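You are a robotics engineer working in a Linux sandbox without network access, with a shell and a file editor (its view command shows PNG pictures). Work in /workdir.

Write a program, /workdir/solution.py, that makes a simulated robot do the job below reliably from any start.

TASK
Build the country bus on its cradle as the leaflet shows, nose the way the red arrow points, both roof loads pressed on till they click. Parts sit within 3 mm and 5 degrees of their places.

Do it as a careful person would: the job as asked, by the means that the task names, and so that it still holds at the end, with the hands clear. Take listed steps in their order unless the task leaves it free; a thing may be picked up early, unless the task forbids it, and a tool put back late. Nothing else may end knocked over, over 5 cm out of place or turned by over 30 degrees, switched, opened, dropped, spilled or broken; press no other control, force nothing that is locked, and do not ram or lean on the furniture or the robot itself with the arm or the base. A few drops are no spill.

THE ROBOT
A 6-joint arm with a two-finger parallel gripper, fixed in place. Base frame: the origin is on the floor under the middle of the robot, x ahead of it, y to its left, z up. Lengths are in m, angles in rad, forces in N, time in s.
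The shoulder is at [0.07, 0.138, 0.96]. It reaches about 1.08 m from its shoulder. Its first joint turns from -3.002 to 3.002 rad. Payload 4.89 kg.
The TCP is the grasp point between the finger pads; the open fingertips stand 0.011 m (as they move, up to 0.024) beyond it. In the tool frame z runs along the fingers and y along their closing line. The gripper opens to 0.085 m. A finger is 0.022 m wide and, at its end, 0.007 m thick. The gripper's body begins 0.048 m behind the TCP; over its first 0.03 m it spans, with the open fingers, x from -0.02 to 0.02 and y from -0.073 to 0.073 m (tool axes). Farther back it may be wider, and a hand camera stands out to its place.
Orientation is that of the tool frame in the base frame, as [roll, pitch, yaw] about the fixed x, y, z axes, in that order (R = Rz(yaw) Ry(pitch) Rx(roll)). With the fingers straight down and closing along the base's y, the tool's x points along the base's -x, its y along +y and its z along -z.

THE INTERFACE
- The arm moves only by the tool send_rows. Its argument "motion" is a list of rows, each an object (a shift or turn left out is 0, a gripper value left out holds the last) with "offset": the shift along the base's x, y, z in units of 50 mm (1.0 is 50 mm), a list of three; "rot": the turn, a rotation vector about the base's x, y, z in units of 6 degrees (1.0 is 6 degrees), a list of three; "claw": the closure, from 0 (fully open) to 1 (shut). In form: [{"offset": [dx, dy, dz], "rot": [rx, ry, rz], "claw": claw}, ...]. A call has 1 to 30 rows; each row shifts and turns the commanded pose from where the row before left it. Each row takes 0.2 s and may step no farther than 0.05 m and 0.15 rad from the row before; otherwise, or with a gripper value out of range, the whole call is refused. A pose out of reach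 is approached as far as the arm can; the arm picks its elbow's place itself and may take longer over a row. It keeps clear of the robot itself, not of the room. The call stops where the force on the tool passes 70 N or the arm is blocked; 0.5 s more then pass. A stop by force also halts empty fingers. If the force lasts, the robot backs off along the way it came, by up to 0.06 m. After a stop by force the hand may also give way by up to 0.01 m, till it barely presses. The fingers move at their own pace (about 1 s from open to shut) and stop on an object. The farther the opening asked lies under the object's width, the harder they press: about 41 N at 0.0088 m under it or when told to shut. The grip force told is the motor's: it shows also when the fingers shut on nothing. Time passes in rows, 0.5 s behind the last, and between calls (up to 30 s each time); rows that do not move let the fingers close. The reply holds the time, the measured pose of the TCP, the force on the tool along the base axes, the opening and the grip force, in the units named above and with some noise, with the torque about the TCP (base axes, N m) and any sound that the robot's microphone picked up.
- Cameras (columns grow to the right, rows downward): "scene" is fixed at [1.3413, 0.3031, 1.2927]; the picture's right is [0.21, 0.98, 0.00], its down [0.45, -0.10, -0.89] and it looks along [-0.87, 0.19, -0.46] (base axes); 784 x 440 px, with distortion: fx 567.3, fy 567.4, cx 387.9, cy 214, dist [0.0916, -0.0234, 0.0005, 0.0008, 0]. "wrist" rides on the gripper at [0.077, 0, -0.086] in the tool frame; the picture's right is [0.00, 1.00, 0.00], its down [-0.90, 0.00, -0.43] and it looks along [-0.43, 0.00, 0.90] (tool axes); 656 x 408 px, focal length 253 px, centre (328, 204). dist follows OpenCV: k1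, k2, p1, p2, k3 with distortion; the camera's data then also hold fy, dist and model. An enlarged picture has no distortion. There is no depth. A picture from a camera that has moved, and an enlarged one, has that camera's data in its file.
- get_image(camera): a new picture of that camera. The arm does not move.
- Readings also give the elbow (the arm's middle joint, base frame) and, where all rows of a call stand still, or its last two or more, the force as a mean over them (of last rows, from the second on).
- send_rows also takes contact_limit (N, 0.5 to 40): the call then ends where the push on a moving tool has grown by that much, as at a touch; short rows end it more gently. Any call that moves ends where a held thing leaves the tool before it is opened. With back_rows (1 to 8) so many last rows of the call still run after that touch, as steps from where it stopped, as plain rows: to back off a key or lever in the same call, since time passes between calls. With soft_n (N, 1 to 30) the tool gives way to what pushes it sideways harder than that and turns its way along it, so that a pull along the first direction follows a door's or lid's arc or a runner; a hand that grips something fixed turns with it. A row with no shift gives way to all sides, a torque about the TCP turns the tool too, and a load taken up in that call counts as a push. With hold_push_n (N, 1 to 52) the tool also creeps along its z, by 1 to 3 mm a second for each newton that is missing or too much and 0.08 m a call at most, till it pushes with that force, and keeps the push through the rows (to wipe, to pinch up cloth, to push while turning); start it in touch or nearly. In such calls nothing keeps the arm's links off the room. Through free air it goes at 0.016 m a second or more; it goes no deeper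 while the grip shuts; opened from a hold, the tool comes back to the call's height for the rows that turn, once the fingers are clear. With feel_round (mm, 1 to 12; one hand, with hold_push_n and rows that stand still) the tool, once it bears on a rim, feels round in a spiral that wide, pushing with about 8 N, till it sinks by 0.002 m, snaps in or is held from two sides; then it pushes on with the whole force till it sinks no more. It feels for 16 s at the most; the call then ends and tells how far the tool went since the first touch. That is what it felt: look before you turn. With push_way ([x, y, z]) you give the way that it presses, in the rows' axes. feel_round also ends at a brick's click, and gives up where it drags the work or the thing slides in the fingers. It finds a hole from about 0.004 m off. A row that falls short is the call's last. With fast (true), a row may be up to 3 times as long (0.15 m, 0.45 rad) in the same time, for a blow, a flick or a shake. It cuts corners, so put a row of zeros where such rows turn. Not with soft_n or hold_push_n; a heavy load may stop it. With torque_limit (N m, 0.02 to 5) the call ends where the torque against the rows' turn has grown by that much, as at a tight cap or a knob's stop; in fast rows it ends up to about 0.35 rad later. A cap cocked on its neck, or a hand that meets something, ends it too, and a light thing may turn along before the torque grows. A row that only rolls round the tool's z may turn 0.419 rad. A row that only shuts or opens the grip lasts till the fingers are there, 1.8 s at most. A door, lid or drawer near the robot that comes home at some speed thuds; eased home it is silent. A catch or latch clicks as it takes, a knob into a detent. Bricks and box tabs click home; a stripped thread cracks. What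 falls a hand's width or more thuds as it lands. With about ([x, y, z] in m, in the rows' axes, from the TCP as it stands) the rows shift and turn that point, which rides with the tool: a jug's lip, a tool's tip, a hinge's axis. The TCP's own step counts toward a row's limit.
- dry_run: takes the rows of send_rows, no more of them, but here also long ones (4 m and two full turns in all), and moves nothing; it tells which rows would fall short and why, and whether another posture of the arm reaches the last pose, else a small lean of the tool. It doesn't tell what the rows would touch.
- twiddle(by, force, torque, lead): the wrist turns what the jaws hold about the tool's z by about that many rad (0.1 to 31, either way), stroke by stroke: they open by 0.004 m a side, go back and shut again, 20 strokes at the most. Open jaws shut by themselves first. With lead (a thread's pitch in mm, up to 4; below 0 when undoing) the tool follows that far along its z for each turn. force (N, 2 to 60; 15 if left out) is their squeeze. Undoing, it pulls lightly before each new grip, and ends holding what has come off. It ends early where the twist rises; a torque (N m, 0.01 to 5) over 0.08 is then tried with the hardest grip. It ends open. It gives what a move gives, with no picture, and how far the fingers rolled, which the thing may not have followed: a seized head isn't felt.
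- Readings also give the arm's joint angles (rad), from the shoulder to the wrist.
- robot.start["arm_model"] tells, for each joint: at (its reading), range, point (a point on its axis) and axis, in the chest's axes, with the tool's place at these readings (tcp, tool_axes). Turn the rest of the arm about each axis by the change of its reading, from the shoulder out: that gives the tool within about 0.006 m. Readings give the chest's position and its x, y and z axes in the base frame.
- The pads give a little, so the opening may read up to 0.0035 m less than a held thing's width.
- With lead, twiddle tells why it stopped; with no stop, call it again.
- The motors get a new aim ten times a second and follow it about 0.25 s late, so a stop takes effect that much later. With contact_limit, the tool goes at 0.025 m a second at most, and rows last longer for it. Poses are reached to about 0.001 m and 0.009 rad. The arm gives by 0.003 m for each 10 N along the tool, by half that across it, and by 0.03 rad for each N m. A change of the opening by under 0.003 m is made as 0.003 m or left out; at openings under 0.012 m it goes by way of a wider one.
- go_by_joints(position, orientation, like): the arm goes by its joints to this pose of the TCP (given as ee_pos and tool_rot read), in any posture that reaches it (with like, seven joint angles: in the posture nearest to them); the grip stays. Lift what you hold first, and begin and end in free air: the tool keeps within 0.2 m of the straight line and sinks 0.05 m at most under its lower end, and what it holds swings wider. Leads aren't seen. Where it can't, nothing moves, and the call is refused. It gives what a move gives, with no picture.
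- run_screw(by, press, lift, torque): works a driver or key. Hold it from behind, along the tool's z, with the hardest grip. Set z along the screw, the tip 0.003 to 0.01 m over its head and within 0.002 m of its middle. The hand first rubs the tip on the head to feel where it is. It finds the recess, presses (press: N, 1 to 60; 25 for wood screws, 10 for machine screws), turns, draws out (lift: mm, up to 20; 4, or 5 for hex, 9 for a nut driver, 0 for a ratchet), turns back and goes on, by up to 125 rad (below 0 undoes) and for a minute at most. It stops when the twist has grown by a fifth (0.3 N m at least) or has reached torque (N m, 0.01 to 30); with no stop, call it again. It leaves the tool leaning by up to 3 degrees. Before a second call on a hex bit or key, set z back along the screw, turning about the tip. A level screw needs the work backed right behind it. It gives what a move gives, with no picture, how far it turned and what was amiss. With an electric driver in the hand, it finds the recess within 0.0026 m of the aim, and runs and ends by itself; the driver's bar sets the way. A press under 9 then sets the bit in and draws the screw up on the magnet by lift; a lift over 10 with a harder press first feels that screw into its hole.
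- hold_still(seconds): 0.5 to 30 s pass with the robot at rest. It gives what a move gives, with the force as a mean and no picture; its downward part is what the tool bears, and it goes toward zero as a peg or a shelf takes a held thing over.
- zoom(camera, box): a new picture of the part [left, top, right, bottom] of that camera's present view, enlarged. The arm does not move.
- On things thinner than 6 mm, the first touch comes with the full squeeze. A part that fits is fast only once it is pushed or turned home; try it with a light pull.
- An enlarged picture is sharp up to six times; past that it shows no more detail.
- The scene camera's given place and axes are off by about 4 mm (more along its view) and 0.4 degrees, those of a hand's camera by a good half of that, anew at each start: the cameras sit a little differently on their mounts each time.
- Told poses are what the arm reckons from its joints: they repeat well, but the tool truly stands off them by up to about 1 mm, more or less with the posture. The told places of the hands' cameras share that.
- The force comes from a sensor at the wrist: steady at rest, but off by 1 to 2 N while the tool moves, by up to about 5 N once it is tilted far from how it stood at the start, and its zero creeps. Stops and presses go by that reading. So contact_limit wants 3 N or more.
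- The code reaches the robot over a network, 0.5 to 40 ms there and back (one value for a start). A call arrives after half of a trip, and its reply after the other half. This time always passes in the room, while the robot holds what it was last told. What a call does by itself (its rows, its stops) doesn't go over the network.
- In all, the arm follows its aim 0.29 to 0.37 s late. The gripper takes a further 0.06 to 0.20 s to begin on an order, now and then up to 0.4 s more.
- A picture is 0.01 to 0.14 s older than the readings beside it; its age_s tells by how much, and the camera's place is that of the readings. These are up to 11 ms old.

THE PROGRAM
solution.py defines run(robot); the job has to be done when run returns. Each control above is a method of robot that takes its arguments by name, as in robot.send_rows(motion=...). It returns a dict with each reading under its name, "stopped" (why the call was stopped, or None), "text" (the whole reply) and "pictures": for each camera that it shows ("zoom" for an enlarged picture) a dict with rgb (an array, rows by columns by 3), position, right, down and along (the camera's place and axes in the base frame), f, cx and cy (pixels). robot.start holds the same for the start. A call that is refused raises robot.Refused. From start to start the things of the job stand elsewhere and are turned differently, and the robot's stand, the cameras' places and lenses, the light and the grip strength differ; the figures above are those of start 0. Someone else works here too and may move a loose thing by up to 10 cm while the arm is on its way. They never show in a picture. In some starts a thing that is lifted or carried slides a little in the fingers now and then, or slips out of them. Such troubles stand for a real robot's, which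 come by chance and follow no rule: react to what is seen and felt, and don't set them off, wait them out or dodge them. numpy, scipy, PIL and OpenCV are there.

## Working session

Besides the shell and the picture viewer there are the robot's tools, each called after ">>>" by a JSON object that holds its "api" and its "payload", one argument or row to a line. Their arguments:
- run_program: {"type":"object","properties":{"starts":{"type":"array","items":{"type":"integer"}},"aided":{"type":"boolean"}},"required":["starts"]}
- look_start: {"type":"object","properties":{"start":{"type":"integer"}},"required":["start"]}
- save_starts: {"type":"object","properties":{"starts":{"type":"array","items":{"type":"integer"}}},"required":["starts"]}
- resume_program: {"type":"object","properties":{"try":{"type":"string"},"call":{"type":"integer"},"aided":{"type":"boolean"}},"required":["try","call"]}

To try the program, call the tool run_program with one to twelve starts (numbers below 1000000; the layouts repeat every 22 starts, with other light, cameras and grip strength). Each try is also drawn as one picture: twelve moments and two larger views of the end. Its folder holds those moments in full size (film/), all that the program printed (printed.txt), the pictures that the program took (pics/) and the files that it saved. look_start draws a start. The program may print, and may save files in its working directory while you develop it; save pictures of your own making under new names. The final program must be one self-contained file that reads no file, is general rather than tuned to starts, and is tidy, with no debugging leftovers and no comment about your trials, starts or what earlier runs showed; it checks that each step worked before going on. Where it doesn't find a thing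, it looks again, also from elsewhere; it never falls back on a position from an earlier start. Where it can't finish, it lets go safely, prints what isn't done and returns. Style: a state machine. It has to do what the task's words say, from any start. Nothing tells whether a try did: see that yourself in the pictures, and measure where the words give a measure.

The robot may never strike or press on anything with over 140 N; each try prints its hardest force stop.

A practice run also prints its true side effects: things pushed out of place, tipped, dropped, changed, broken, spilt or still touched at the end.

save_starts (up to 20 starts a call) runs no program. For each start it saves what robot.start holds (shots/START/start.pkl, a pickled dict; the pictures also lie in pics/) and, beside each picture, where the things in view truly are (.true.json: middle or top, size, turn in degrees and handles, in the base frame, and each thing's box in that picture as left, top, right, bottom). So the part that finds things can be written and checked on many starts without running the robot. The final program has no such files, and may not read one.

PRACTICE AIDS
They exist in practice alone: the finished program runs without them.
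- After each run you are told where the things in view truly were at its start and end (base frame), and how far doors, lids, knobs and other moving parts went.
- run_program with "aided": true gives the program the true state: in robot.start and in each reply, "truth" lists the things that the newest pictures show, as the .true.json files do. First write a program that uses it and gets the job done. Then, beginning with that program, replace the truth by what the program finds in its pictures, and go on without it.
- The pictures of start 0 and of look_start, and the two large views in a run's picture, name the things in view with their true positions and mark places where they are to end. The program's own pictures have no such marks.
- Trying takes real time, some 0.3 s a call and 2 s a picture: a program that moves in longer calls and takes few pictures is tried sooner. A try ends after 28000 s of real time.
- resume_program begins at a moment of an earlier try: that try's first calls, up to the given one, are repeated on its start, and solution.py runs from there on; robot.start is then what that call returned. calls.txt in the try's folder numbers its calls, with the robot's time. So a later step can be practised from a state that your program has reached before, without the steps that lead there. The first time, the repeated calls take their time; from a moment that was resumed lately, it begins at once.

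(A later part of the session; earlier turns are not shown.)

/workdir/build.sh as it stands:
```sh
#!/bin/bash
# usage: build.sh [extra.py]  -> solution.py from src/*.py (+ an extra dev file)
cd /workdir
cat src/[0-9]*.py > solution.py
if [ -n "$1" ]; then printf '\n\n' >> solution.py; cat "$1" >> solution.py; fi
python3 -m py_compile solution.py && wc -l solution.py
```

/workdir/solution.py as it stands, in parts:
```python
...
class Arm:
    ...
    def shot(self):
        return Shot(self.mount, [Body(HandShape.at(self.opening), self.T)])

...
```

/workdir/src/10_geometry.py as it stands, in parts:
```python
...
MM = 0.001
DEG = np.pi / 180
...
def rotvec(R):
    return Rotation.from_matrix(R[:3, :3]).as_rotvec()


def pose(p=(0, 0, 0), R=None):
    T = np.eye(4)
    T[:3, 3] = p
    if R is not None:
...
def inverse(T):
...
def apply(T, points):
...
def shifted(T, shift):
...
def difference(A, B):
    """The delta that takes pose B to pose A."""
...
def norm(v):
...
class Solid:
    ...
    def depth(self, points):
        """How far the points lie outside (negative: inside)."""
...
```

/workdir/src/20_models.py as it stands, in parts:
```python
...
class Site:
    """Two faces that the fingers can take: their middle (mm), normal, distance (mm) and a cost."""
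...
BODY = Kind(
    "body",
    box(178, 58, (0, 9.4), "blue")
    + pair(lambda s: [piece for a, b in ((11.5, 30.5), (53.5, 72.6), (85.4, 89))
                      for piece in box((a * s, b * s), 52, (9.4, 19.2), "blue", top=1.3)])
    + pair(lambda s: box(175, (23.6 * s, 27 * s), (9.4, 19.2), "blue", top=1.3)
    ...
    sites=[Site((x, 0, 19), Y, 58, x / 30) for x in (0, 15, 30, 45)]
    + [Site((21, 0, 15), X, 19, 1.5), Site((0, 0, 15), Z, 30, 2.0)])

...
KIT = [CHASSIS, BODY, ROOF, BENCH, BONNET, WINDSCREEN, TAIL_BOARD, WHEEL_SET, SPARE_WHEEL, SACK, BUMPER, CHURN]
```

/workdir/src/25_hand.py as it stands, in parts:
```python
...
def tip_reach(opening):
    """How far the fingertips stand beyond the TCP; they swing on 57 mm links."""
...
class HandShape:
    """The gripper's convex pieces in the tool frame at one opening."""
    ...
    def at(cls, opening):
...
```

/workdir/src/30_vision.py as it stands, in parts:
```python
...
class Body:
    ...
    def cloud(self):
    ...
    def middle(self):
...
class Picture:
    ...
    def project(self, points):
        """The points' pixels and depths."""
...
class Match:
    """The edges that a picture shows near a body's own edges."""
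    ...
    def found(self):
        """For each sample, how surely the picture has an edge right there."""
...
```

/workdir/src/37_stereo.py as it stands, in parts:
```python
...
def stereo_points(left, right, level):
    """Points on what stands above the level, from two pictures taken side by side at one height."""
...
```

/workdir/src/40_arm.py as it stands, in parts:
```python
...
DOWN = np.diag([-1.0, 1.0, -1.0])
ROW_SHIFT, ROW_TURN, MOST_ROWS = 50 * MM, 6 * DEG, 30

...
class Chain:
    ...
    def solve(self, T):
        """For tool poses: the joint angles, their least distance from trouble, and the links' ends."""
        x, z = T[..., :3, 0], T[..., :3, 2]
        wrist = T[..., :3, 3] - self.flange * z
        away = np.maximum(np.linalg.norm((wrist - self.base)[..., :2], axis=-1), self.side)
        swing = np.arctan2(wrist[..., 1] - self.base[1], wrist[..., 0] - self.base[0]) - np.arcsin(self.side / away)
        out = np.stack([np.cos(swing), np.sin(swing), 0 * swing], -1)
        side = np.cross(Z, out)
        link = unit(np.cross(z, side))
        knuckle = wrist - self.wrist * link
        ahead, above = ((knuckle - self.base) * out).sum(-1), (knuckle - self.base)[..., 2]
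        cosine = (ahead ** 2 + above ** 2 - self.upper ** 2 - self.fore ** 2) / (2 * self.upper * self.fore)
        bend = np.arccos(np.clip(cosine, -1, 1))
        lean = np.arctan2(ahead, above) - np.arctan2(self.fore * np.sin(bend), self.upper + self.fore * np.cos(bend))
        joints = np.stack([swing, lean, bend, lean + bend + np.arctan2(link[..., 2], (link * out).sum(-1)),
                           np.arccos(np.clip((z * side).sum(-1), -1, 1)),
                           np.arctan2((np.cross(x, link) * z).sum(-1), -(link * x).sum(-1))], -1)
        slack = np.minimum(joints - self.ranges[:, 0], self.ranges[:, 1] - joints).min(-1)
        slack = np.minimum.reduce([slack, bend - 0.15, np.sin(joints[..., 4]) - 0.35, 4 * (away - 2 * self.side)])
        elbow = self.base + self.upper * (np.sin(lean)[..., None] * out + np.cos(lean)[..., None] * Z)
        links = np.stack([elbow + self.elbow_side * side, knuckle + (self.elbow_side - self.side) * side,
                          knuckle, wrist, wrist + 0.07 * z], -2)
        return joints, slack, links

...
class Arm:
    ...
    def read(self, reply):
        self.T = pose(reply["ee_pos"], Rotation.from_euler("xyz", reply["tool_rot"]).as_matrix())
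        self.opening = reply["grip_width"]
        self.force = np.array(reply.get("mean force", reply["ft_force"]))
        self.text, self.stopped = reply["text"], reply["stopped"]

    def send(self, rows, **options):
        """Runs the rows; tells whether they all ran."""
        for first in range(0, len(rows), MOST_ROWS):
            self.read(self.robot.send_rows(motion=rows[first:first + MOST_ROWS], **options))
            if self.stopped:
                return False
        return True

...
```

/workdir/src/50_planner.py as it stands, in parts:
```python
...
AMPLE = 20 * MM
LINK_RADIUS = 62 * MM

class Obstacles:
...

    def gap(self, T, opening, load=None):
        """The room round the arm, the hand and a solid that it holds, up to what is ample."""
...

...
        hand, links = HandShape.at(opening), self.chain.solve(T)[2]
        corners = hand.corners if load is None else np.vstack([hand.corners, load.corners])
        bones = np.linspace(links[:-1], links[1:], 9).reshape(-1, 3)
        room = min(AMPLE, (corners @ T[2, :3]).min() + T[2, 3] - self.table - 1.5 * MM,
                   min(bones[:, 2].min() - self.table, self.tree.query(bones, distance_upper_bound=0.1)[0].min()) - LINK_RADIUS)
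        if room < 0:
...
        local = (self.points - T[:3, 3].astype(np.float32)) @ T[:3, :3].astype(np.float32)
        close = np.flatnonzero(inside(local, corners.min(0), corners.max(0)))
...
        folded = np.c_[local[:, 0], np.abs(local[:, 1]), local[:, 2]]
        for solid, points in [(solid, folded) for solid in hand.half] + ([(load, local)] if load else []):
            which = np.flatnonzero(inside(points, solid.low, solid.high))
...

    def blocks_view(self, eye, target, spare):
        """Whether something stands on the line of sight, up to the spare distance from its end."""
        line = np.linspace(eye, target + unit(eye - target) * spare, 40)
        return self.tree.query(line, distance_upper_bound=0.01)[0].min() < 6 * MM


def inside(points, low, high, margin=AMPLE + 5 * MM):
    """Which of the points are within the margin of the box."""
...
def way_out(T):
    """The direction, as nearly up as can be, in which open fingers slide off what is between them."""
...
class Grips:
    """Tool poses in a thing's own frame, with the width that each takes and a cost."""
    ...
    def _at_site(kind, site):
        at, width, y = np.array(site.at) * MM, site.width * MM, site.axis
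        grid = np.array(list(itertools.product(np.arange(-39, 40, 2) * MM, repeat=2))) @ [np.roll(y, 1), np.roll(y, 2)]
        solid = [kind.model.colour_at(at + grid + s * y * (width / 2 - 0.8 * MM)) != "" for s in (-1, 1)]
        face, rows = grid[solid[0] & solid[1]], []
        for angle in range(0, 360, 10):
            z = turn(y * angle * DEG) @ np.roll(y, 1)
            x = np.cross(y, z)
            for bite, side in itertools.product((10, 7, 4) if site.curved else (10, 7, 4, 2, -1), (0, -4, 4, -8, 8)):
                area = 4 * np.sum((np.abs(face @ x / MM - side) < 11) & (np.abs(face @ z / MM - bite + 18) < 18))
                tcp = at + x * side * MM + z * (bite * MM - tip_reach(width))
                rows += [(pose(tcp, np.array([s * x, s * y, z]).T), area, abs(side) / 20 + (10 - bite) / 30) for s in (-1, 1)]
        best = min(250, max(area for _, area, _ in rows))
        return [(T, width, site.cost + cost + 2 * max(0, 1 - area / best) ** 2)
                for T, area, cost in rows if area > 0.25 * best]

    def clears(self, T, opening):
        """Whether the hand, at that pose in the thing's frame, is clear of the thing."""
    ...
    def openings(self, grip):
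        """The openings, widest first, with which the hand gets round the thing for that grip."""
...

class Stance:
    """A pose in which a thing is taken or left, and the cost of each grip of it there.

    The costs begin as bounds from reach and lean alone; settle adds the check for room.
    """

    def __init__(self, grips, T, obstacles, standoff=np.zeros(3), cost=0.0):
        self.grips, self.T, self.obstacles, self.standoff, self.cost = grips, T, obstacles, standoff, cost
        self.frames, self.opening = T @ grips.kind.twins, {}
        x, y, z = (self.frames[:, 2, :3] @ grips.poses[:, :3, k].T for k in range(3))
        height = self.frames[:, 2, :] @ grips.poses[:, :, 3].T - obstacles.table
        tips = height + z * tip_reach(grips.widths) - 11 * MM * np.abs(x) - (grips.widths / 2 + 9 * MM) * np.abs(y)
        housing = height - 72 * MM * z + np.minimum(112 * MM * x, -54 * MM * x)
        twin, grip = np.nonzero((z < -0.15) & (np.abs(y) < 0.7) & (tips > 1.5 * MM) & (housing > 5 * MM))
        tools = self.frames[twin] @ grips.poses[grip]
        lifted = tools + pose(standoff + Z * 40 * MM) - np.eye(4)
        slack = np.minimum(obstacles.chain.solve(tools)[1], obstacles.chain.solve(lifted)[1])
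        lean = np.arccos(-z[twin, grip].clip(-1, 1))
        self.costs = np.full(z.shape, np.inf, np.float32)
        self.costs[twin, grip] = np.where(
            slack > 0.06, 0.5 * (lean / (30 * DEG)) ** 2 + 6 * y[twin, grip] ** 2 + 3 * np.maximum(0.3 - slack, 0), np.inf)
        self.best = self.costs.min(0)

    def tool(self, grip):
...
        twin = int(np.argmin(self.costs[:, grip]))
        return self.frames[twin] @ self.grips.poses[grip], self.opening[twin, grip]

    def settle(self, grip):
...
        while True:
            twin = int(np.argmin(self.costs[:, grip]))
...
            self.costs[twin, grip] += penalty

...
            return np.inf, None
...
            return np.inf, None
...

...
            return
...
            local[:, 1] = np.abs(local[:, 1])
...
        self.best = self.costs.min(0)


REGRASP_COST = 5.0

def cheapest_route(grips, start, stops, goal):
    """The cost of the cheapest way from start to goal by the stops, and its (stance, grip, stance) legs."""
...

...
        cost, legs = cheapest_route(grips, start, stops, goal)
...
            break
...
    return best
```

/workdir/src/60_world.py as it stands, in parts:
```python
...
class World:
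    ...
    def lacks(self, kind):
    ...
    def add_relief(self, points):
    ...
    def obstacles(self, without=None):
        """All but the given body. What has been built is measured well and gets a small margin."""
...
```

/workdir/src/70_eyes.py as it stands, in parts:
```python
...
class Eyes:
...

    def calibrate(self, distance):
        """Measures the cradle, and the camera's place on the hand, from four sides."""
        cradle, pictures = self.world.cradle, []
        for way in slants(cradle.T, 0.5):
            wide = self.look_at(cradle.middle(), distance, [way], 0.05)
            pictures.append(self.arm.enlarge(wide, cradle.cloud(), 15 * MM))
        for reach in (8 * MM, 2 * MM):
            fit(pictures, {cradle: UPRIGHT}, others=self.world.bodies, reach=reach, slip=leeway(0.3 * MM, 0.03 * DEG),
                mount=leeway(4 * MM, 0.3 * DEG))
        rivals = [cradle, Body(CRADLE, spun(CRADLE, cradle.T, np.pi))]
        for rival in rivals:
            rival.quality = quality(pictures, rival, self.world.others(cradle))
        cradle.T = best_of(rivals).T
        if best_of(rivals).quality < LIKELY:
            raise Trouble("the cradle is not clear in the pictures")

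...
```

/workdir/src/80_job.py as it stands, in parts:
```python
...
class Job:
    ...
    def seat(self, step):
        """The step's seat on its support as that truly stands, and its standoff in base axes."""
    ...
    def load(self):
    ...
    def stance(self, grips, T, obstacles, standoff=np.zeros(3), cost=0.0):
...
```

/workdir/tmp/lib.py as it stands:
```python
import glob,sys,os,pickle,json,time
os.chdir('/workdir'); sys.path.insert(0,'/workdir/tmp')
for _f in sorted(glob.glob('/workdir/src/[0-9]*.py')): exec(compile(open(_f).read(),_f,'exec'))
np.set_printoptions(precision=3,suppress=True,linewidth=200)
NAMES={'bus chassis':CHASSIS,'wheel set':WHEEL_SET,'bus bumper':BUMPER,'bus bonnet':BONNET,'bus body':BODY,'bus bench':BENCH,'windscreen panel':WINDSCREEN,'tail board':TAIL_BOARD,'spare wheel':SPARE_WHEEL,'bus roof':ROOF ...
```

```bash
cd /workdir; python3 - <<'E'
p='src/50_planner.py'; s=open(p).read()
i,j=s.index('class Stance:'),s.index('REGRASP_COST = ')
s=s[:i]+'''class Stance:
    """A pose in which a thing is taken or left, and the cost of each grip of it there.

    The costs begin as bounds from reach and lean alone; settle adds the check for room.
    """

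    def __init__(self, grips, T, obstacles, standoff=np.zeros(3), cost=0.0):
        self.grips, self.T, self.obstacles, self.standoff, self.cost = grips, T, obstacles, standoff, cost
        self.frames, self.opening = T @ grips.kind.twins, {}
        x, y, z = (self.frames[:, 2, :3] @ grips.poses[:, :3, k].T for k in range(3))
        height = self.frames[:, 2, :] @ grips.poses[:, :, 3].T - obstacles.table
        tips = height + z * tip_reach(grips.widths) - 11 * MM * np.abs(x) - (grips.widths / 2 + 9 * MM) * np.abs(y)
        housing = height - 72 * MM * z + np.minimum(112 * MM * x, -54 * MM * x)
        twin, grip = np.nonzero((z < -0.15) & (np.abs(y) < 0.7) & (tips > 1.5 * MM) & (housing > 5 * MM))
        tools = self.frames[twin] @ grips.poses[grip]
        lifted = tools + pose(standoff + Z * 40 * MM) - np.eye(4)
        slack = np.minimum(obstacles.chain.solve(tools)[1], obstacles.chain.solve(lifted)[1])
        lean = np.arccos(-z[twin, grip].clip(-1, 1))
        self.costs = np.full(z.shape, np.inf, np.float32)
        self.costs[twin, grip] = np.where(
            slack > 0.06, 0.5 * (lean / (30 * DEG)) ** 2 + 6 * y[twin, grip] ** 2 + 3 * np.maximum(0.3 - slack, 0), np.inf)
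        self.best = self.costs.min(0)

    def tool(self, grip):
        """The tool's pose and opening for a grip that has been settled."""
        twin = int(np.argmin(self.costs[:, grip]))
        return self.frames[twin] @ self.grips.poses[grip], self.opening[twin, grip]

    def settle(self, grip):
        """The grip's true cost here, found by checking its cheapest ways for room."""
        while True:
            twin = int(np.argmin(self.costs[:, grip]))
            if (twin, grip) in self.opening or np.isinf(self.costs[twin, grip]):
                self.best[grip] = self.costs[twin, grip]
                return self.best[grip]
            penalty, self.opening[twin, grip] = self._room(self.frames[twin], grip)
            self.costs[twin, grip] += penalty

    def _room(self, frame, grip):
        """A cost for the want of room round the hand, and the opening that has the least."""
        T, width, gap = frame @ self.grips.poses[grip], self.grips.widths[grip], self.obstacles.gap
        if not self.grips.openings(grip):
            return np.inf, None
        room, culprit = self.obstacles.tightest(T, width)
        if room <= 0:
            self._rule_out(culprit)
            return np.inf, None
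        room, options = min(room, gap(shifted(T, self.standoff), width)), [(np.inf, None)]
        for opening in self.grips.openings(grip):
            least = min(room, gap(T, opening))
            cost = max(0, 1 - least / (5 * MM)) ** 2 + 0.6 * max(0, 1 - (opening - width) / (14 * MM))
            above = [shifted(T, way_out(T) * rise * MM) for rise in (12, 30, 55, 80)]
            if least > 0 and cost < options[-1][0] and all(
                    gap(A, opening) > 0 and self.grips.clears(inverse(frame) @ A, opening) for A in above):
                options.append((cost, opening))
        return options[-1]

    def _rule_out(self, point):
        """Drops every grip in which the hand would stand where that point is."""
        if point is None:
            return
        for width in np.unique(self.grips.widths):
            twin, grip = np.nonzero(np.isfinite(self.costs) & (self.grips.widths == width))
            seen = np.einsum("kij,ki->kj", self.frames[:, :3, :3], point - self.frames[:, :3, 3])[twin]
            local = np.einsum("kij,ki->kj", self.grips.poses[grip, :3, :3], seen - self.grips.poses[grip, :3, 3])
            local[:, 1] = np.abs(local[:, 1])
            hit = np.any([solid.depth(local) < 0.8 * MM for solid in HandShape.at(width).half], 0)
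            self.costs[twin[hit], grip[hit]] = np.inf
        self.best = self.costs.min(0)


'''+s[j:]
i=s.index('def best_route')
s=s[:i]+'''def best_route(grips, start, stops, goal):
    """A cheap route that has room all along, as its cost and its first leg."""
    best, patience = (np.inf, None), 0.0
    for _ in range(1500):
        cost, legs = cheapest_route(grips, start, stops, goal)
        if cost + patience >= best[0]:
            break
        cost = -REGRASP_COST
        for here, grip, there in legs:
            cost += there.settle(grip) + there.cost + REGRASP_COST
            cost += here.settle(grip) + grips.costs[grip] if np.isfinite(cost) else 0
        if cost < best[0]:
            best = cost, legs[0]
        patience += 0.005 * np.isfinite(best[0])
    return best
'''
a=s[s.index('    def gap(self'):s.index('    def blocks_view')]
b='''    def gap(self, T, opening, load=None):
        """The room round the arm, the hand and a solid that it holds, up to what is ample."""
        return self.tightest(T, opening, load)[0]

    def tightest(self, T, opening, load=None):
        """The gap, and the point that is nearest to the hand if that is what sets it."""
        hand, links = HandShape.at(opening), self.chain.solve(T)[2]
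        corners = hand.corners if load is None else np.vstack([hand.corners, load.corners])
        bones = np.linspace(links[:-1], links[1:], 9).reshape(-1, 3)
        room = min(AMPLE, (corners @ T[2, :3]).min() + T[2, 3] - self.table - 1.5 * MM,
                   min(bones[:, 2].min() - self.table, self.tree.query(bones, distance_upper_bound=0.1)[0].min()) - LINK_RADIUS)
        if room < 0:
            return room, None
        local = (self.points - T[:3, 3].astype(np.float32)) @ T[:3, :3].astype(np.float32)
        close = np.flatnonzero(inside(local, corners.min(0), corners.max(0)))
        local, culprit = local[close], None
        folded = np.c_[local[:, 0], np.abs(local[:, 1]), local[:, 2]]
        for solid, points in [(solid, folded) for solid in hand.half] + ([(load, local)] if load else []):
            which = np.flatnonzero(inside(points, solid.low, solid.high))
            gaps = solid.depth(points[which]) - self.margins[close[which]]
            if gaps.min(initial=room) < room:
                room, culprit = gaps.min(), self.points[close[which[np.argmin(gaps)]]]
        return room, culprit

'''
s=s.replace(a,b)
open(p,'w').write(s)
p='src/80_job.py'; s=open(p).read(); s=s.replace(', goal, 1500)',', goal)'); open(p,'w').write(s)
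E
export OMP_NUM_THREADS=1; timeout 550 python3 tmp/t8.py 0 2 > tmp/o0 2>&1 & timeout 550 python3 tmp/t8.py 1 2 > tmp/o1 2>&1; wait; cat tmp/o0 tmp/o1 | grep -v '| 0\.[0-9]s w[0-9]* c0\.[0-9]+0\.[0-9]+0\.[0-9] lean [0-9]*>[0-9]* sp14,14$'
```

```text
runs/011_start12
  bumper        | 1.0s w56 c0.9+0.6+0.0 lean 0>0 sp14,14
  spare wheel   | 0.8s w32 c0.8+1.4+1.3 lean 30>30 sp14,14
  sack          | 2.4s w36 c0.2+0.0+0.0 lean 0>0 sp14,14
  churn         | 3.5s w26 c0.3+0.7+2.7 lean 30>60 sp14,14
runs/012_start14
  bench         | 0.8s w46 c1.2+0.0+0.1 lean 0>0 sp14,14
  spare wheel   | 1.0s w32 c0.7+0.3+0.8 lean 20>20 sp14,14
  sack          | 2.3s w36 c0.2+0.0+0.0 lean 0>0 sp14,14
  churn         | 3.1s w26 c0.2+1.5+0.0 lean 15>0 sp14,14 | 2.0s w26 c0.3+0.8+2.7 lean 30>60 sp14,14
runs/012_start18
  spare wheel   | 0.6s w32 c0.7+1.3+1.8 lean 18>18 sp14,9
  sack          | 1.9s w36 c0.2+0.0+0.0 lean 0>0 sp14,14
  churn         | 2.5s w26 c0.3+0.7+2.7 lean 30>60 sp14,14
runs/012_start21
  spare wheel   | 1.0s w32 c0.7+0.3+0.8 lean 20>20 sp14,14
  sack          | 1.8s w36 c0.2+0.0+0.0 lean 0>0 sp14,14
  churn         | 0.3s w26 c0.6+1.2+2.8 lean 20>70 sp14,14
runs/012_start4
  bench         | 0.3s w46 c1.2+0.1+0.6 lean 10>10 sp14,14
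  bench         | 0.1s w6 c0.4+2.0+1.4 lean 50>50 sp14,14
  spare wheel   | 2.3s w32 c0.4+0.2+0.1 lean 10>10 sp14,14 | 1.0s w32 c0.7+0.3+0.8 lean 20>20 sp14,14
  sack          | 0.6s w36 c0.6+1.2+1.0 lean 40>40 sp14,14
  churn         | 1.8s w26 c0.3+0.7+2.7 lean 30>60 sp14,14
runs/011_start19
  body          FAIL there is no way to take the body 0.6s
  spare wheel   | 0.6s w32 c0.7+0.2+1.8 lean 10>18 sp14,9
  sack          | 2.7s w36 c0.4+0.1+0.1 lean 10>10 sp14,14
  churn         | 2.6s w26 c0.3+0.7+2.7 lean 30>60 sp14,14
runs/012_start16
  spare wheel   | 2.6s w12 c0.5+0.0+0.0 lean 0>0 sp14,14 | 1.1s w32 c0.7+0.3+0.8 lean 20>20 sp14,14
  sack          | 2.9s w36 c0.6+1.1+0.6 lean 30>30 sp14,14
  churn         | 4.7s w26 c0.9+1.8+0.2 lean 25>20 sp9,14 | 2.2s w26 c0.3+0.8+2.7 lean 30>60 sp14,14
runs/012_start2
  wheel set     | 1.8s w58 c0.0+0.1+0.0 lean 5>5 sp14,14
  bench         | 0.3s w46 c1.2+0.8+0.6 lean 10>10 sp5,14
  spare wheel   | 0.5s w32 c0.8+3.0+1.3 lean 60>30 sp14,14
  sack          | 1.7s w36 c0.4+0.3+0.3 lean 20>20 sp14,14
  churn         | 2.2s w26 c0.6+1.5+3.0 lean 20>70 sp5,14
runs/012_start28
  spare wheel   | 10.4s w32 c0.2+1.1+0.0 lean 15>0 sp9,14 | 1.0s w32 c0.7+0.3+0.8 lean 20>20 sp14,14
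  churn         | 2.1s w26 c0.3+0.7+2.7 lean 30>60 sp14,14
runs/012_start7
  bench         | 0.2s w46 c1.3+1.6+1.7 lean 40>40 sp14,14
  spare wheel   | 1.0s w32 c0.7+0.3+0.8 lean 20>20 sp14,14
  sack          | 1.8s w36 c0.2+0.0+0.0 lean 0>0 sp14,14
  churn         | 0.8s w26 c0.6+0.4+3.0 lean 20>70 sp14,14
```

```bash
cd /workdir; cat > tmp/t9.py <<'E'
exec(open('/workdir/tmp/emu.py').read())
class R: Refused=KeyError
run='runs/011_start19'
D,shots,B=load(run); r=R(); r.start=pickle.load(open('shots/19/start.pkl','rb')); J=Job(r); W=J.world
W.cradle=B[-1]; W.headroom=0; W.built=[B[-1]]
for b in B: W.add(b)
for a,b in zip(shots[::2],shots[1::2]): W.add_relief(stereo_points(a.wide,b.wide,0.74))
b=[b for b in B if b.kind is BODY][0]; print(b.T, norm((b.middle()-J.arm.chain.base)[:2]),J.arm.chain.__dict__)
g=Grips.of(BODY); o=W.obstacles(b); s=J.stance(g,b.T,o); ok=np.flatnonzero(np.isfinite(s.best)); print(len(ok),len(g.costs))
for k in ok[np.argsort((s.best+g.costs)[ok])][:600:30]:
    tw=np.argmin(s.costs[:,k]); T=s.frames[tw]@g.poses[k]; print(g.widths[k],g.poses[k][:3,3]*1e3,T[2,:3],s.best[k],g.openings(k),o.tightest(T,g.widths[k]))
print([ (s.settle(k)) for k in ok if np.isfinite(s.settle(k))][:20])
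P=apply(inverse(B[-1].T),o.points); im=np.full((600,900,3),255,np.uint8); P=np.vstack([P,apply(inverse(B[-1].T),b.cloud())]); P=P[np.argsort(P[:,2])]
for q,c in zip(P,cv2.applyColorMap((P[:,2]/.3*255).clip(0,255).astype(np.uint8)[None],cv2.COLORMAP_TURBO)[0]): cv2.circle(im,(int(q[0]*700+450),int(230-q[1]*700)),2,c.tolist(),-1)
q=apply(inverse(B[-1].T),J.arm.chain.base); print(q); cv2.circle(im,(int(q[0]*700+450),int(230-q[1]*700)),12,(0,0,0),2)
cv2.imwrite('tmp/a.png',im)
E
OMP_NUM_THREADS=1 python3 tmp/t9.py
```

```text
[[ 0.537  0.843  0.001  0.731]
 [-0.843  0.537  0.001  0.813]
 [ 0.    -0.002  1.     0.74 ]
 [ 0.     0.     0.     1.   ]] 1.0540949449029515 {'base': array([ 0.06, -0.  ,  0.96]), 'ranges': array([[-2.967,  2.967],
       [-1.658,  1.955],
       [ 0.035,  2.862],
       [-1.152,  4.765],
       [-2.967,  2.967],
       [-3.054,  3.054]]), 'side': np.float64(0.1340123314419696), 'elbow_side': np.float64(0.007014751122359992), 'upper': 0.42503607920155456, 'fore': 0.3920675592179166, 'wrist': 0.0999195011887211, 'flange': np.float64(0.24201036846928722)}
44 9766
0.019 [ 21.    -10.987  28.094] [-0.642 -0.    -0.767] 1.2293326 [] (np.float64(0.0011206451975492317), None)
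0.019 [21.    19.495 26.137] [ 0.765  0.    -0.644] 2.0496883 [] (np.float64(-0.027716852320146854), None)
[]
[-0.27  -0.626  0.218]
```

View /workdir/tmp/a.png

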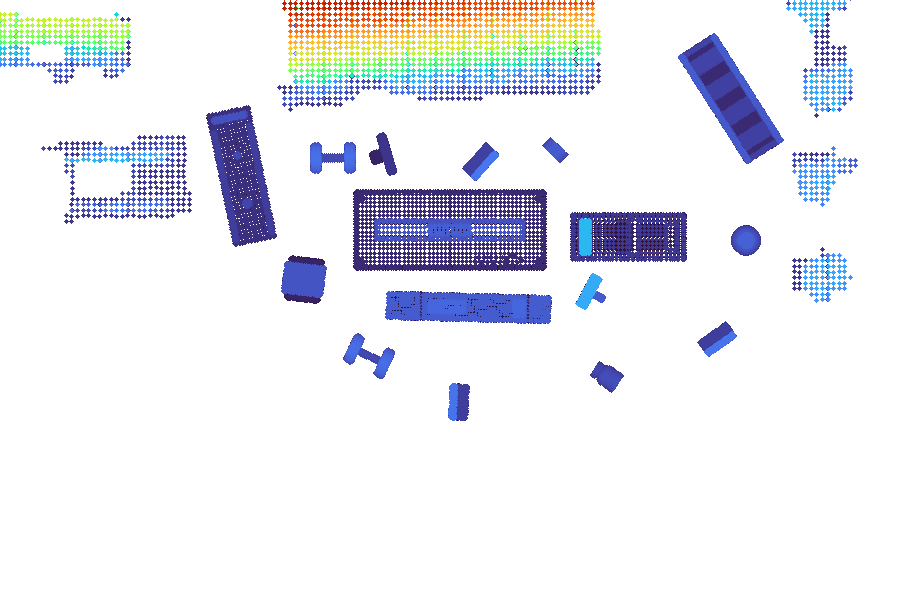

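```bash
cd /workdir; python3 - <<'E'
def sub(p,a,b):
    s=open(p).read(); assert s.count(a)>=1,(p,a); open(p,'w').write(s.replace(a,b,1))
sub('src/20_models.py','''    + [Site((21, 0, 15), X, 19, 1.5), Site((0, 0, 15), Z, 30, 2.0)])''','''    + [Site((0, y, 17), X, 61, 1.2) for y in (-5, 5)] + [Site((63, 0, 17), X, 19, 2.5), Site((0, 0, 15), Z, 30, 2.0)])''')
sub('src/50_planner.py','if area > 0.25 * best]','if area > 0.18 * best]')
E
sed -i 's/\[:600:30\]/[:600:6]/' tmp/t9.py; OMP_NUM_THREADS=1 python3 tmp/t9.py | tail -32 | cut -c1-200
```

```text
 [ 0.     0.     0.     1.   ]] 1.0540949449029515 {'base': array([ 0.06, -0.  ,  0.96]), 'ranges': array([[-2.967,  2.967],
       [-1.658,  1.955],
       [ 0.035,  2.862],
       [-1.152,  4.765],
       [-2.967,  2.967],
       [-3.054,  3.054]]), 'side': np.float64(0.1340123314419696), 'elbow_side': np.float64(0.007014751122359992), 'upper': 0.42503607920155456, 'fore': 0.3920675592179166, 'wrist': 0.0999195011887211
134 13230
0.061 [  0.    -12.499  25.937] [ 0.642  0.    -0.767] 1.5444504 [] (np.float64(0.0031075506093236074), None)
0.061 [ 0.    15.563 23.366] [-0.642 -0.    -0.767] 1.3912995 [] (np.float64(0.0005411587219548721), None)
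0.061 [  0.    -21.841  24.625] [-0.642 -0.    -0.767] 1.1191634 [] (np.float64(0.0018099715098899862), None)
0.061 [ 0.    14.427 28.235] [-0.642 -0.    -0.767] 1.4257938 [] (np.float64(0.005408673414505851), None)
0.061 [  0.    -20.705  29.494] [-0.642 -0.    -0.767] 1.1452289 [] (np.float64(0.006677486202441076), None)
0.061 [ 0.    11.639 22.57 ] [ 0.765  0.    -0.644] 2.101507 [] (np.float64(-0.03048194299377477), None)
0.061 [ 0.    21.841 24.625] [ 0.642  0.    -0.767] 1.5306925 [] (np.float64(0.0018099715098899862), None)
0.061 [ 0.    11.841 24.625] [-0.642 -0.    -0.767] 1.5931559 [] (np.float64(0.0017944530285566875), None)
0.061 [ 0.    13.769 26.923] [-0.642 -0.    -0.767] 1.4667729 [] (np.float64(0.004095575833738931), None)
0.061 [  0.    -20.705  29.494] [ 0.642  0.    -0.767] 1.5313628 [] (np.float64(0.006677486202441076), None)
0.061 [  0.    -18.806  23.363] [ 0.765  0.    -0.644] 2.0977144 [] (np.float64(-0.03134755034668031), None)
0.061 [  0.    -17.767  27.713] [ 0.765  0.    -0.644] 2.0982668 [] (np.float64(-0.026919408173510143), None)
0.019 [ 63.    -15.979  29.821] [-0.642 -0.    -0.767] 0.88494337 [] (np.float64(0.0028762246348484357), None)
0.061 [ 0.     7.767 27.713] [ 0.765  0.    -0.644] 2.103528 [] (np.float64(-0.024494565695371652), None)
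0.061 [ 0.    11.363 30.806] [ 0.642  0.    -0.767] 1.5881947 [] (np.float64(0.007975065301874586), None)
0.019 [ 63.    -12.01   29.802] [-0.499 -0.    -0.867] 1.208305 [] (np.float64(0.0020209257581412245), None)
0.061 [ 0.    15.207 23.513] [ 0.765  0.    -0.644] 2.0996263 [] (np.float64(-0.03053365001352451), None)
0.061 [  0.    -20.065  29.641] [ 0.765  0.    -0.644] 2.0970397 [] (np.float64(-0.025483093166335395), None)
0.061 [  0.    -12.649  32.338] [ 0.642  0.    -0.767] 1.5360811 [] (np.float64(0.009509147171996192), None)
0.061 [ 0.    10.065 29.641] [ 0.765  0.    -0.644] 2.102329 [] (np.float64(-0.023490899455292397), None)
0.019 [63.    -4.858 35.236] [-0.642 -0.    -0.767] 0.9245458 [] (np.float64(0.008274277491772288), None)
0.061 [ 0.    17.494 32.705] [ 0.765  0.    -0.644] 2.0984104 [] (np.float64(-0.02205206932882861), None)
0.019 [63.    -6.787 37.534] [-0.642 -0.    -0.767] 0.88494337 [] (np.float64(0.010575400296954642), None)
[]
[-0.27  -0.626  0.218]
```

```bash
cd /workdir; cat >> tmp/t9.py <<'E'
s=J.stance(g,b.T,o); print('----')
for k in range(len(g.costs)):
    z=g.poses[k][:3,2]
    if g.widths[k] in (0.061,0.019) and -0.9<z[2]<-0.6 and z[1]>0 and g.openings(k):
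        T=b.T@g.poses[k]; q,sl,_=J.arm.chain.solve(T); q2,sl2,_=J.arm.chain.solve(shifted(T,Z*.04))
        print(g.widths[k],g.poses[k][:3,3]*1e3,T[2,:3],g.costs[k],s.costs[:,k],g.openings(k),q,round(sl,2),round(sl2,2),o.gap(T,g.widths[k]))
E
OMP_NUM_THREADS=1 python3 tmp/t9.py | sed -n '/----/,$p' | cut -c1-220 | head -30
```

```text
----
0.061 [ 0.    -8.869 31.701] [-0.499 -0.    -0.867] 2.398848 [inf inf] [np.float64(0.075), np.float64(0.07), np.float64(0.066)] [0.779 1.604 0.    2.116 1.676 0.184] -0.15 -0.15 0.008576626356764873
0.061 [ 0.    -8.869 31.701] [ 0.499  0.    -0.867] 2.398848 [inf inf] [np.float64(0.075), np.float64(0.07), np.float64(0.066)] [ 0.779  1.604  0.     2.116  1.676 -2.958] -0.15 -0.15 0.008576626356764873
0.061 [ 0.    -5.405 33.701] [-0.499 -0.    -0.867] 3.054528 [inf inf] [np.float64(0.075), np.float64(0.07), np.float64(0.066)] [0.778 1.601 0.    2.114 1.676 0.183] -0.15 -0.15 0.010571247942436303
0.061 [ 0.    -5.405 33.701] [ 0.499  0.    -0.867] 3.054528 [inf inf] [np.float64(0.075), np.float64(0.07), np.float64(0.066)] [ 0.778  1.601  0.     2.114  1.676 -2.958] -0.15 -0.15 0.010571247942436303
0.061 [ 0.    -9.869 33.433] [-0.499 -0.    -0.867] 2.8218668 [inf inf] [np.float64(0.075), np.float64(0.07), np.float64(0.066)] [0.779 1.602 0.    2.114 1.676 0.184] -0.15 -0.15 0.010310226713426464
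0.061 [ 0.    -9.869 33.433] [ 0.499  0.    -0.867] 2.8218668 [inf inf] [np.float64(0.075), np.float64(0.07), np.float64(0.066)] [ 0.779  1.602  0.     2.114  1.676 -2.957] -0.15 -0.15 0.010310226713426464
0.061 [ 0.    -6.37  31.079] [-0.642 -0.    -0.767] 2.539808 [inf inf] [np.float64(0.075), np.float64(0.07), np.float64(0.066)] [0.787 1.641 0.023 2.349 1.711 0.169] -0.13 0.0 0.008240334384060967
0.061 [ 0.    -6.37  31.079] [ 0.642  0.    -0.767] 2.539808 [inf inf] [np.float64(0.075), np.float64(0.07), np.float64(0.066)] [ 0.787  1.641  0.023  2.349  1.711 -2.973] -0.13 0.0 0.008240334384060967
0.061 [ 0.    -8.299 33.377] [-0.642 -0.    -0.767] 3.054528 [inf inf] [np.float64(0.075), np.float64(0.07), np.float64(0.066)] [0.787 1.582 0.142 2.408 1.712 0.169] -0.01 0.05 0.010541457189243321
0.061 [ 0.    -8.299 33.377] [ 0.642  0.    -0.767] 3.054528 [inf inf] [np.float64(0.075), np.float64(0.07), np.float64(0.066)] [ 0.787  1.582  0.142  2.408  1.712 -2.972] -0.01 0.05 0.010541457189243321
0.061 [ 0.     6.095 31.103] [-0.499 -0.    -0.867] 2.382112 [inf inf] [np.float64(0.075), np.float64(0.07), np.float64(0.066)] [0.776 1.604 0.    2.117 1.675 0.181] -0.15 -0.15 0.007955328926110563
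0.061 [ 0.     6.095 31.103] [ 0.499  0.    -0.867] 2.382112 [inf inf] [np.float64(0.075), np.float64(0.07), np.float64(0.066)] [ 0.776  1.604  0.     2.117  1.675 -2.961] -0.15 -0.15 0.007955328926110563
0.061 [ 0.    -2.333 29.701] [-0.499 -0.    -0.867] 1.815872 [inf inf] [np.float64(0.075), np.float64(0.07), np.float64(0.066)] [0.778 1.606 0.    2.118 1.675 0.183] -0.15 -0.15 0.0065664862897601445
0.061 [ 0.    -2.333 29.701] [ 0.499  0.    -0.867] 1.815872 [inf inf] [np.float64(0.075), np.float64(0.07), np.float64(0.066)] [ 0.778  1.606  0.     2.118  1.675 -2.959] -0.15 -0.15 0.0065664862897601445
0.061 [ 0.     1.131 31.701] [-0.499 -0.    -0.867] 2.398848 [inf inf] [np.float64(0.075), np.float64(0.07), np.float64(0.066)] [0.777 1.604 0.    2.116 1.675 0.182] -0.15 -0.15 0.008561107875431464
0.061 [ 0.     1.131 31.701] [ 0.499  0.    -0.867] 2.398848 [inf inf] [np.float64(0.075), np.float64(0.07), np.float64(0.066)] [ 0.777  1.604  0.     2.116  1.675 -2.96 ] -0.15 -0.15 0.008561107875431464
0.061 [ 0.     4.595 33.701] [-0.499 -0.    -0.867] 3.054528 [inf inf] [np.float64(0.075), np.float64(0.07), np.float64(0.066)] [0.776 1.601 0.    2.114 1.675 0.181] -0.15 -0.15 0.010555729461102894
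0.061 [ 0.     4.595 33.701] [ 0.499  0.    -0.867] 3.054528 [inf inf] [np.float64(0.075), np.float64(0.07), np.float64(0.066)] [ 0.776  1.601  0.     2.114  1.675 -2.96 ] -0.15 -0.15 0.010555729461102894
0.061 [ 0.    -3.333 31.433] [-0.499 -0.    -0.867] 2.2255788 [inf inf] [np.float64(0.075), np.float64(0.07), np.float64(0.066)] [0.778 1.604 0.    2.116 1.676 0.183] -0.15 -0.15 0.008300086646421624
0.061 [ 0.    -3.333 31.433] [ 0.499  0.    -0.867] 2.2255788 [inf inf] [np.float64(0.075), np.float64(0.07), np.float64(0.066)] [ 0.778  1.604  0.     2.116  1.676 -2.959] -0.15 -0.15 0.008300086646421624
0.061 [ 0.     0.131 33.433] [-0.499 -0.    -0.867] 2.8218668 [inf inf] [np.float64(0.075), np.float64(0.07), np.float64(0.066)] [0.777 1.602 0.    2.114 1.675 0.182] -0.15 -0.15 0.010294708232093054
0.061 [ 0.     0.131 33.433] [ 0.499  0.    -0.867] 2.8218668 [inf inf] [np.float64(0.075), np.float64(0.07), np.float64(0.066)] [ 0.777  1.602  0.     2.114  1.675 -2.959] -0.15 -0.15 0.010294708232093054
0.061 [ 0.    -4.833 34.031] [-0.499 -0.    -0.867] 2.8723946 [inf inf] [np.float64(0.075), np.float64(0.07), np.float64(0.066)] [0.778 1.601 0.    2.113 1.676 0.183] -0.15 -0.15 0.010900487181414066
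0.061 [ 0.    -4.833 34.031] [ 0.499  0.    -0.867] 2.8723946 [inf inf] [np.float64(0.075), np.float64(0.07), np.float64(0.066)] [ 0.778  1.601  0.     2.113  1.676 -2.958] -0.15 -0.15 0.010900487181414066
0.061 [ 0.    -8.297 32.031] [-0.499 -0.    -0.867] 2.6484587 [inf inf] [np.float64(0.075), np.float64(0.07), np.float64(0.066)] [0.779 1.603 0.    2.116 1.676 0.184] -0.15 -0.15 0.008905865595742636
0.061 [ 0.    -8.297 32.031] [ 0.499  0.    -0.867] 2.6484587 [inf inf] [np.float64(0.075), np.float64(0.07), np.float64(0.066)] [ 0.779  1.603  0.     2.116  1.676 -2.958] -0.15 -0.15 0.008905865595742636
0.061 [  0.    -11.761  30.031] [-0.499 -0.    -0.867] 2.4122348 [inf inf] [np.float64(0.075), np.float64(0.07), np.float64(0.066)] [0.78  1.606 0.    2.118 1.677 0.185] -0.15 -0.15 0.0069112440100713175
0.061 [  0.    -11.761  30.031] [ 0.499  0.    -0.867] 2.4122348 [inf inf] [np.float64(0.075), np.float64(0.07), np.float64(0.066)] [ 0.78   1.606  0.     2.118  1.677 -2.957] -0.15 -0.15 0.0069112440100713175
0.061 [ 0.     3.63  31.079] [-0.642 -0.    -0.767] 2.539808 [inf inf] [np.float64(0.075), np.float64(0.07), np.float64(0.066)] [0.784 1.652 0.    2.336 1.71  0.167] -0.15 -0.15 0.008224815902727669
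```

```bash
cd /workdir; python3 - <<'E'
def sub(p,a,b):
    s=open(p).read(); assert s.count(a)>=1,(p,a); open(p,'w').write(s.replace(a,b,1))
sub('src/20_models.py','''    + [Site((0, y, 17), X, 61, 1.2) for y in (-5, 5)] + [Site((63, 0, 17), X, 19, 2.5), Site((0, 0, 15), Z, 30, 2.0)])''',
'''    + [Site((x, y, 17), X, width, cost) for x, width, cost in ((0, 61, 1.2), (71.25, 35.5, 2.0)) for y in (-5, 5)]
    + [Site((0, 0, 15), Z, 30, 2.0)])''')
sub('src/40_arm.py','''        links = np.stack([elbow + self.elbow_side * side, knuckle + (self.elbow_side - self.side) * side,
                          knuckle, wrist, wrist + 0.07 * z], -2)
''','''        fore_end = knuckle + (self.elbow_side - self.side) * side
        links = np.stack([elbow + self.elbow_side * side, fore_end, fore_end - JOINT_CAP * side, knuckle,
                          knuckle - JOINT_CAP * link, wrist, wrist - JOINT_CAP * z, wrist + 0.07 * z], -2)
''')
sub('src/40_arm.py','ROW_SHIFT, ROW_TURN','JOINT_CAP = 25 * MM\nROW_SHIFT, ROW_TURN')
sub('src/50_planner.py','LINK_RADIUS = 62','LINK_RADIUS = 52')
E
OMP_NUM_THREADS=1 python3 tmp/t8.py 1 10
cat > tmp/dev.py <<'E'
# ---- dev only: tracing
import time as _t, os as _os
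_np=np.set_printoptions(precision=2,suppress=True,linewidth=200)
def _overlay(pic,bodies,others,name):
    im=(255*(pic.rgb[:,:,::-1]/255.)**0.75).astype(np.uint8).copy()
    for b in bodies:
        m=Match(pic,b,others,MM)
        if not m.count: continue
        for u,f in zip(pic.project(m.points)[0]-0.5,m.found()): cv2.circle(im,tuple(int(round(a*8)) for a in u),8,(0,255,0) if f>0.4 else (0,0,255),-1,cv2.LINE_AA,3)
    _os.makedirs('ov',exist_ok=True); cv2.imwrite(f'ov/{_S["n"]:04d}_{name}.jpg'.replace(' ','_'),im[::-1,::-1])
_S={'t':0,'n':0,'job':None}
def _log(*a): print(f'[{_S["t"]:6.1f} #{_S["n"]}]',*a,flush=True)
class _Spy:
    def __init__(s,r): s.r=r; s.start=r.start; s.Refused=r.Refused
    def __getattr__(s,k):
        def f(**kw):
            rep=getattr(s.r,k)(**kw); _S['n']+=1; _S['t']=rep.get('time_s',_S['t'])
            new=set(rep)-_S.setdefault('keys',set(s.start)|{'mean force','age_s'}); _S['keys']|=new
            if new: _log('NEW KEYS',{q:rep[q] for q in new})
            if k=='send_rows':
                snd=[l for l in rep['text'].split('\n') if any(w in l.lower() for w in ('sound','click','thud','heard'))]
                if rep['stopped'] or snd: _log('   stop:',str(rep['stopped'])[:70],'F',np.array(rep['ft_force']),'w',rep['grip_width'],snd)
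            return rep
        return f
def _wrap(cls,name,after):
    old=getattr(cls,name)
    def new(self,*a,**k):
        c=_t.process_time()
        try: r=old(self,*a,**k)
        except Trouble as e:
            _log(name,'TROUBLE',e); raise
        after(self,r,_t.process_time()-c,*a,**k); return r
    new.__name__=name; setattr(cls,name,new)
def _d(A,B,F=None):
    d=difference(A,B); R=(B if F is None else F)[:3,:3]; return np.r_[d[:3]@R/MM,d[3:]@R/DEG]
def _state(name):
    def after(j,r,c,*a,**k):
        x=''
        if name=='plan':
            a_,g,c_=j.leg; Ta,oa=a_.tool(g); Tc,oc=c_.tool(g)
            x=f'w{a_.grips.widths[g]*1e3:.0f} c{a_.grips.costs[g]:.1f}+{a_.best[g]:.1f}+{c_.best[g]:.1f} lean {np.arccos(-Ta[2,2].clip(-1,1))/DEG:.0f}>{np.arccos(-Tc[2,2].clip(-1,1))/DEG:.0f} open {oa*1e3:.0f} seat={j.to_seat}'
        if name=='pick' and j.in_hand is not None: x=f'opening {j.arm.opening*1e3:.1f} of {j.width*1e3:.1f}'; _S['ih']=j.in_hand
        if name in('insert','press'): x=f'{_d(j.body.T,j.target)} F {j.arm.force}'
        if name=='verify': x=f'{_d(j.body.T,j.seat(j.step)[0])} q {j.body.quality:.2f}'
        if name=='survey': x=' '.join(f'{b.kind.name}:{b.quality:.2f}' for b in j.world.bodies)+f' lacks {[k.name for k in KIT if j.world.lacks(k)]}'
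        _log(name,j.step.kind.name if j.step else '','->',r.__name__ if r else None,f'cpu {c:.1f}',x); _S['job']=j
    return after
for _n in 'locate survey find plan pick carry align insert release press verify recover review finish divert make_room withdraw'.split():
    if hasattr(Job,_n): _wrap(Job,_n,_state(_n))
_wrap(Eyes,'calibrate',lambda e,r,c,d:_log('  mount',_d(e.arm.mount,np.eye(4)),'cradle',e.world.cradle.T[:3,3]*1e3,round(rotvec(e.world.cradle.T)[2]/DEG,2)))
def _insp(e,r,c,b,*a,**k):
    _log('  inspect',b.kind.name,r,f'q {b.quality:.2f}',b.middle()*1e3,'z-axis',b.T[:3,2],len(b.pictures))
    if b.pictures: _overlay(b.pictures[-1],[b],e.world.bodies,'insp_'+b.kind.name)
_wrap(Eyes,'inspect',_insp)
def _meas(e,r,c,b,*a,**k):
    j=_S['job']; x=_d(inverse(e.arm.T)@b.T,_S['ih'],np.eye(4)) if j.in_hand is not None else ''
    _log('  measure',f'q {b.quality:.2f}','in hand',x,'slip',r[0].shot.slip*[1e3,1e3,1e3,57,57,57])
    _overlay(r[1][0],[b]+e.world.built,e.world.bodies,'meas_'+b.kind.name)
_wrap(Eyes,'measure',_meas)
_wrap(World,'forget',lambda w,r,c,b:_log('  forget',b.kind.name))
def run(robot):
    Job(_Spy(robot)).run()
E
./build.sh tmp/dev.py
```

```text
runs/011_start19
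  chassis       | 0.4s w35 c0.0+0.0+0.0 lean 0>0 sp14,14
  wheel set     | 0.2s w58 c0.0+0.0+0.0 lean 0>0 sp14,14
  wheel set     | 0.1s w58 c0.0+0.0+0.0 lean 0>0 sp14,14
  bumper        | 0.8s w56 c0.5+0.1+0.2 lean 0>0 sp14,14
  bonnet        | 0.2s w40 c0.0+0.0+0.0 lean 0>0 sp14,14
  body          | 0.4s w36 c3.2+1.0+0.6 lean 30>30 sp14,14
  bench         | 0.3s w6 c0.2+0.0+0.0 lean 0>0 sp14,14
  bench         | 0.1s w6 c0.2+0.0+0.0 lean 0>0 sp14,14
  bench         | 0.1s w6 c0.2+0.0+0.0 lean 0>0 sp14,14
  tail board    | 0.2s w46 c0.0+0.0+0.0 lean 0>0 sp14,14
  windscreen    | 0.2s w46 c0.0+0.0+0.0 lean 0>0 sp14,14
  spare wheel   | 0.6s w32 c0.7+0.2+1.8 lean 10>18 sp14,9
  roof          | 0.5s w58 c0.8+0.1+0.0 lean 0>0 sp14,14
  sack          | 2.6s w36 c0.4+0.1+0.1 lean 10>10 sp14,14
  churn         | 2.3s w26 c0.3+0.7+2.7 lean 30>60 sp14,14
2123 solution.py
```

>>> {"api": "run_program", "payload": {
  "starts": [21]
}}

```text
start 21: the program ran to its end; ended at 666 s after 464 calls; force stops 0; side effects: none; picture: runs/013_start21/film.png
truly, at the start (base frame, m): bus chassis middle [0.354, 0.559, 0.759], turned 178.0 degrees; wheel set middle [0.436, 0.779, 0.76], turned 154.0 degrees; wheel set middle [0.376, 0.454, 0.76], turned -156.0 degrees; bus bumper middle [0.071, 0.743, 0.747], turned 167.0 degrees; bus bonnet middle [0.176, 0.748, 0.754], turned -171.0 degrees; bus body middle [0.786, 0.654, 0.755], turned 73.0 degrees; bus bench middle [0.582, 0.532, 0.761], turned -88.0 degrees; bus bench middle [0.772, 0.459, 0.761], turned 103.0 degrees; bus bench middle [0.455, 0.472, 0.761], turned 21.0 degrees; windscreen panel middle [0.573, 0.665, 0.78], turned 0.0 degrees; tail board middle [0.672, 0.783, 0.774], turned -148.0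 degrees; spare wheel middle [0.564, 0.778, 0.755], turned 84.0 degrees; bus roof middle [0.077, 0.525, 0.753], turned 102.0 degrees; toy milk churn middle [0.324, 0.772, 0.753], turned 44.0 degrees; toy coffee sack middle [0.619, 0.473, 0.757], turned 37.0 degrees; baluster middle [-0.032, 0.71, 0.765], turned 0.0 degrees
truly, at the end (base frame, m): bus chassis middle [0.381, 0.675, 0.785], turned 0.0 degrees; wheel set middle [0.313, 0.675, 0.776], turned 0.0 degrees; wheel set middle [0.465, 0.675, 0.776], turned 0.0 degrees; bus bumper middle [0.493, 0.675, 0.784], turned 0.0 degrees; bus bonnet middle [0.468, 0.675, 0.811], turned 0.0 degrees; bus body middle [0.35, 0.675, 0.812], turned 0.0 degrees; bus bench middle [0.35, 0.675, 0.827], turned 0.0 degrees; bus bench middle [0.393, 0.675, 0.827], turned 0.0 degrees; bus bench middle [0.308, 0.675, 0.827], turned 0.0 degrees; windscreen panel middle [0.43, 0.676, 0.84], turned 0.0 degrees; tail board middle [0.263, 0.676, 0.84], turned 0.0 degrees; bus roof middle [0.352, 0.677, 0.881], turned 0.0 degrees; toy milk churn middle [0.382, 0.677, 0.898], turned -89.0 degrees; toy coffee sack middle [0.312, 0.677, 0.897], turned -68.0 degrees; leaflet middle [0.366, 0.965, 0.873], turned 5.0 degrees
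0 in hand [ 0.12 -0.9   0.06 -0.05 -0.1  -0.17] slip [-0.98 -0.18  0.5  -0.01  0.02  0.09]
[ 631.2 #442]   measure q 0.49 in hand [ 0.26 -0.89  0.03 -0.02 -0.01 -0.07] slip [-0.87 -0.09  0.44 -0.01  0.02  0.09]
[ 631.2 #442] align churn -> insert cpu 1.3 
[ 633.8 #443]    stop: stopped in row 8: the force on the tool changed by as much as was aske F [ 2.2 -0.8 -1.7] w 0.026 []
[ 633.8 #443] insert churn -> release cpu 0.0 [0.16 0.43 1.26 0.12 0.54 0.14] F [ 1.91 -1.04  2.22]
[ 637.2 #445] release churn -> press cpu 0.0 
[ 646.2 #449]    stop: stopped in row 5: the force on the tool changed by as much as was aske F [ 0.6 -0.5  1.6] w 0.0 ['heard: snap']
[ 647.6 #450]    stop: stopped in row 5: the force on the tool changed by as much as was aske F [ 0.8 -0.9  1.2] w 0.0 []
[ 649.0 #451]    stop: stopped in row 5: the force on the tool changed by as much as was aske F [ 0.  -1.   0.7] w 0.0 []
[ 650.4 #452]    stop: stopped in row 4: the force on the tool changed by as much as was aske F [-0.4 -0.8  0.5] w 0.0 []
[ 651.9 #453]    stop: stopped in row 5: the force on the tool changed by as much as was aske F [ 0.4 -0.1  1.1] w 0.0 []
[ 653.4 #454]    stop: stopped in row 5: the force on the tool changed by as much as was aske F [ 0.8 -0.9  0.8] w 0.0 []
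[ 654.8 #455]    stop: stopped in row 5: the force on the tool changed by as much as was aske F [ 0.8 -0.8  1.4] w 0.0 []
[ 656.3 #456]    stop: stopped in row 5: the force on the tool changed by as much as was aske F [0.9 0.2 0.8] w 0.0 []
[ 657.8 #457]    stop: stopped in row 5: the force on the tool changed by as much as was aske F [0.8 0.4 1.5] w 0.0 []
[ 659.2 #458]    stop: stopped in row 5: the force on the tool changed by as much as was aske F [ 1.  -0.1  1.1] w 0.0 []
[ 660.6 #459]    stop: stopped in row 4: the force on the tool changed by as much as was aske F [0.6 0.  0.5] w 0.0 []
[ 662.0 #460]    stop: stopped in row 4: the force on the tool changed by as much as was aske F [ 0.8 -0.3  0.6] w 0.0 []
[ 663.6 #461] press churn -> verify cpu 0.1 [0.16 0.43 1.26 0.12 0.54 0.14] F [ 0.89 -0.49 -0.75]
[ 663.6 #463] NEW KEYS {'4.70 times; it has an f, cx and cy of its own': ''}
[ 663.6 #463]   measure q 0.38 in hand  slip [-0.88 -1.09  1.07  0.19 -0.    0.09]
The churn is in place.
[ 663.6 #463] verify churn -> find cpu 0.5 [ 0.41  0.32  0.84  0.33 -0.04  0.  ] q 0.38
[ 663.6 #463] find  -> review cpu 0.0 
[ 663.6 #463] review  -> finish cpu 0.0 
The bus is built.
[ 665.5 #464] finish  -> None cpu 0.0
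```

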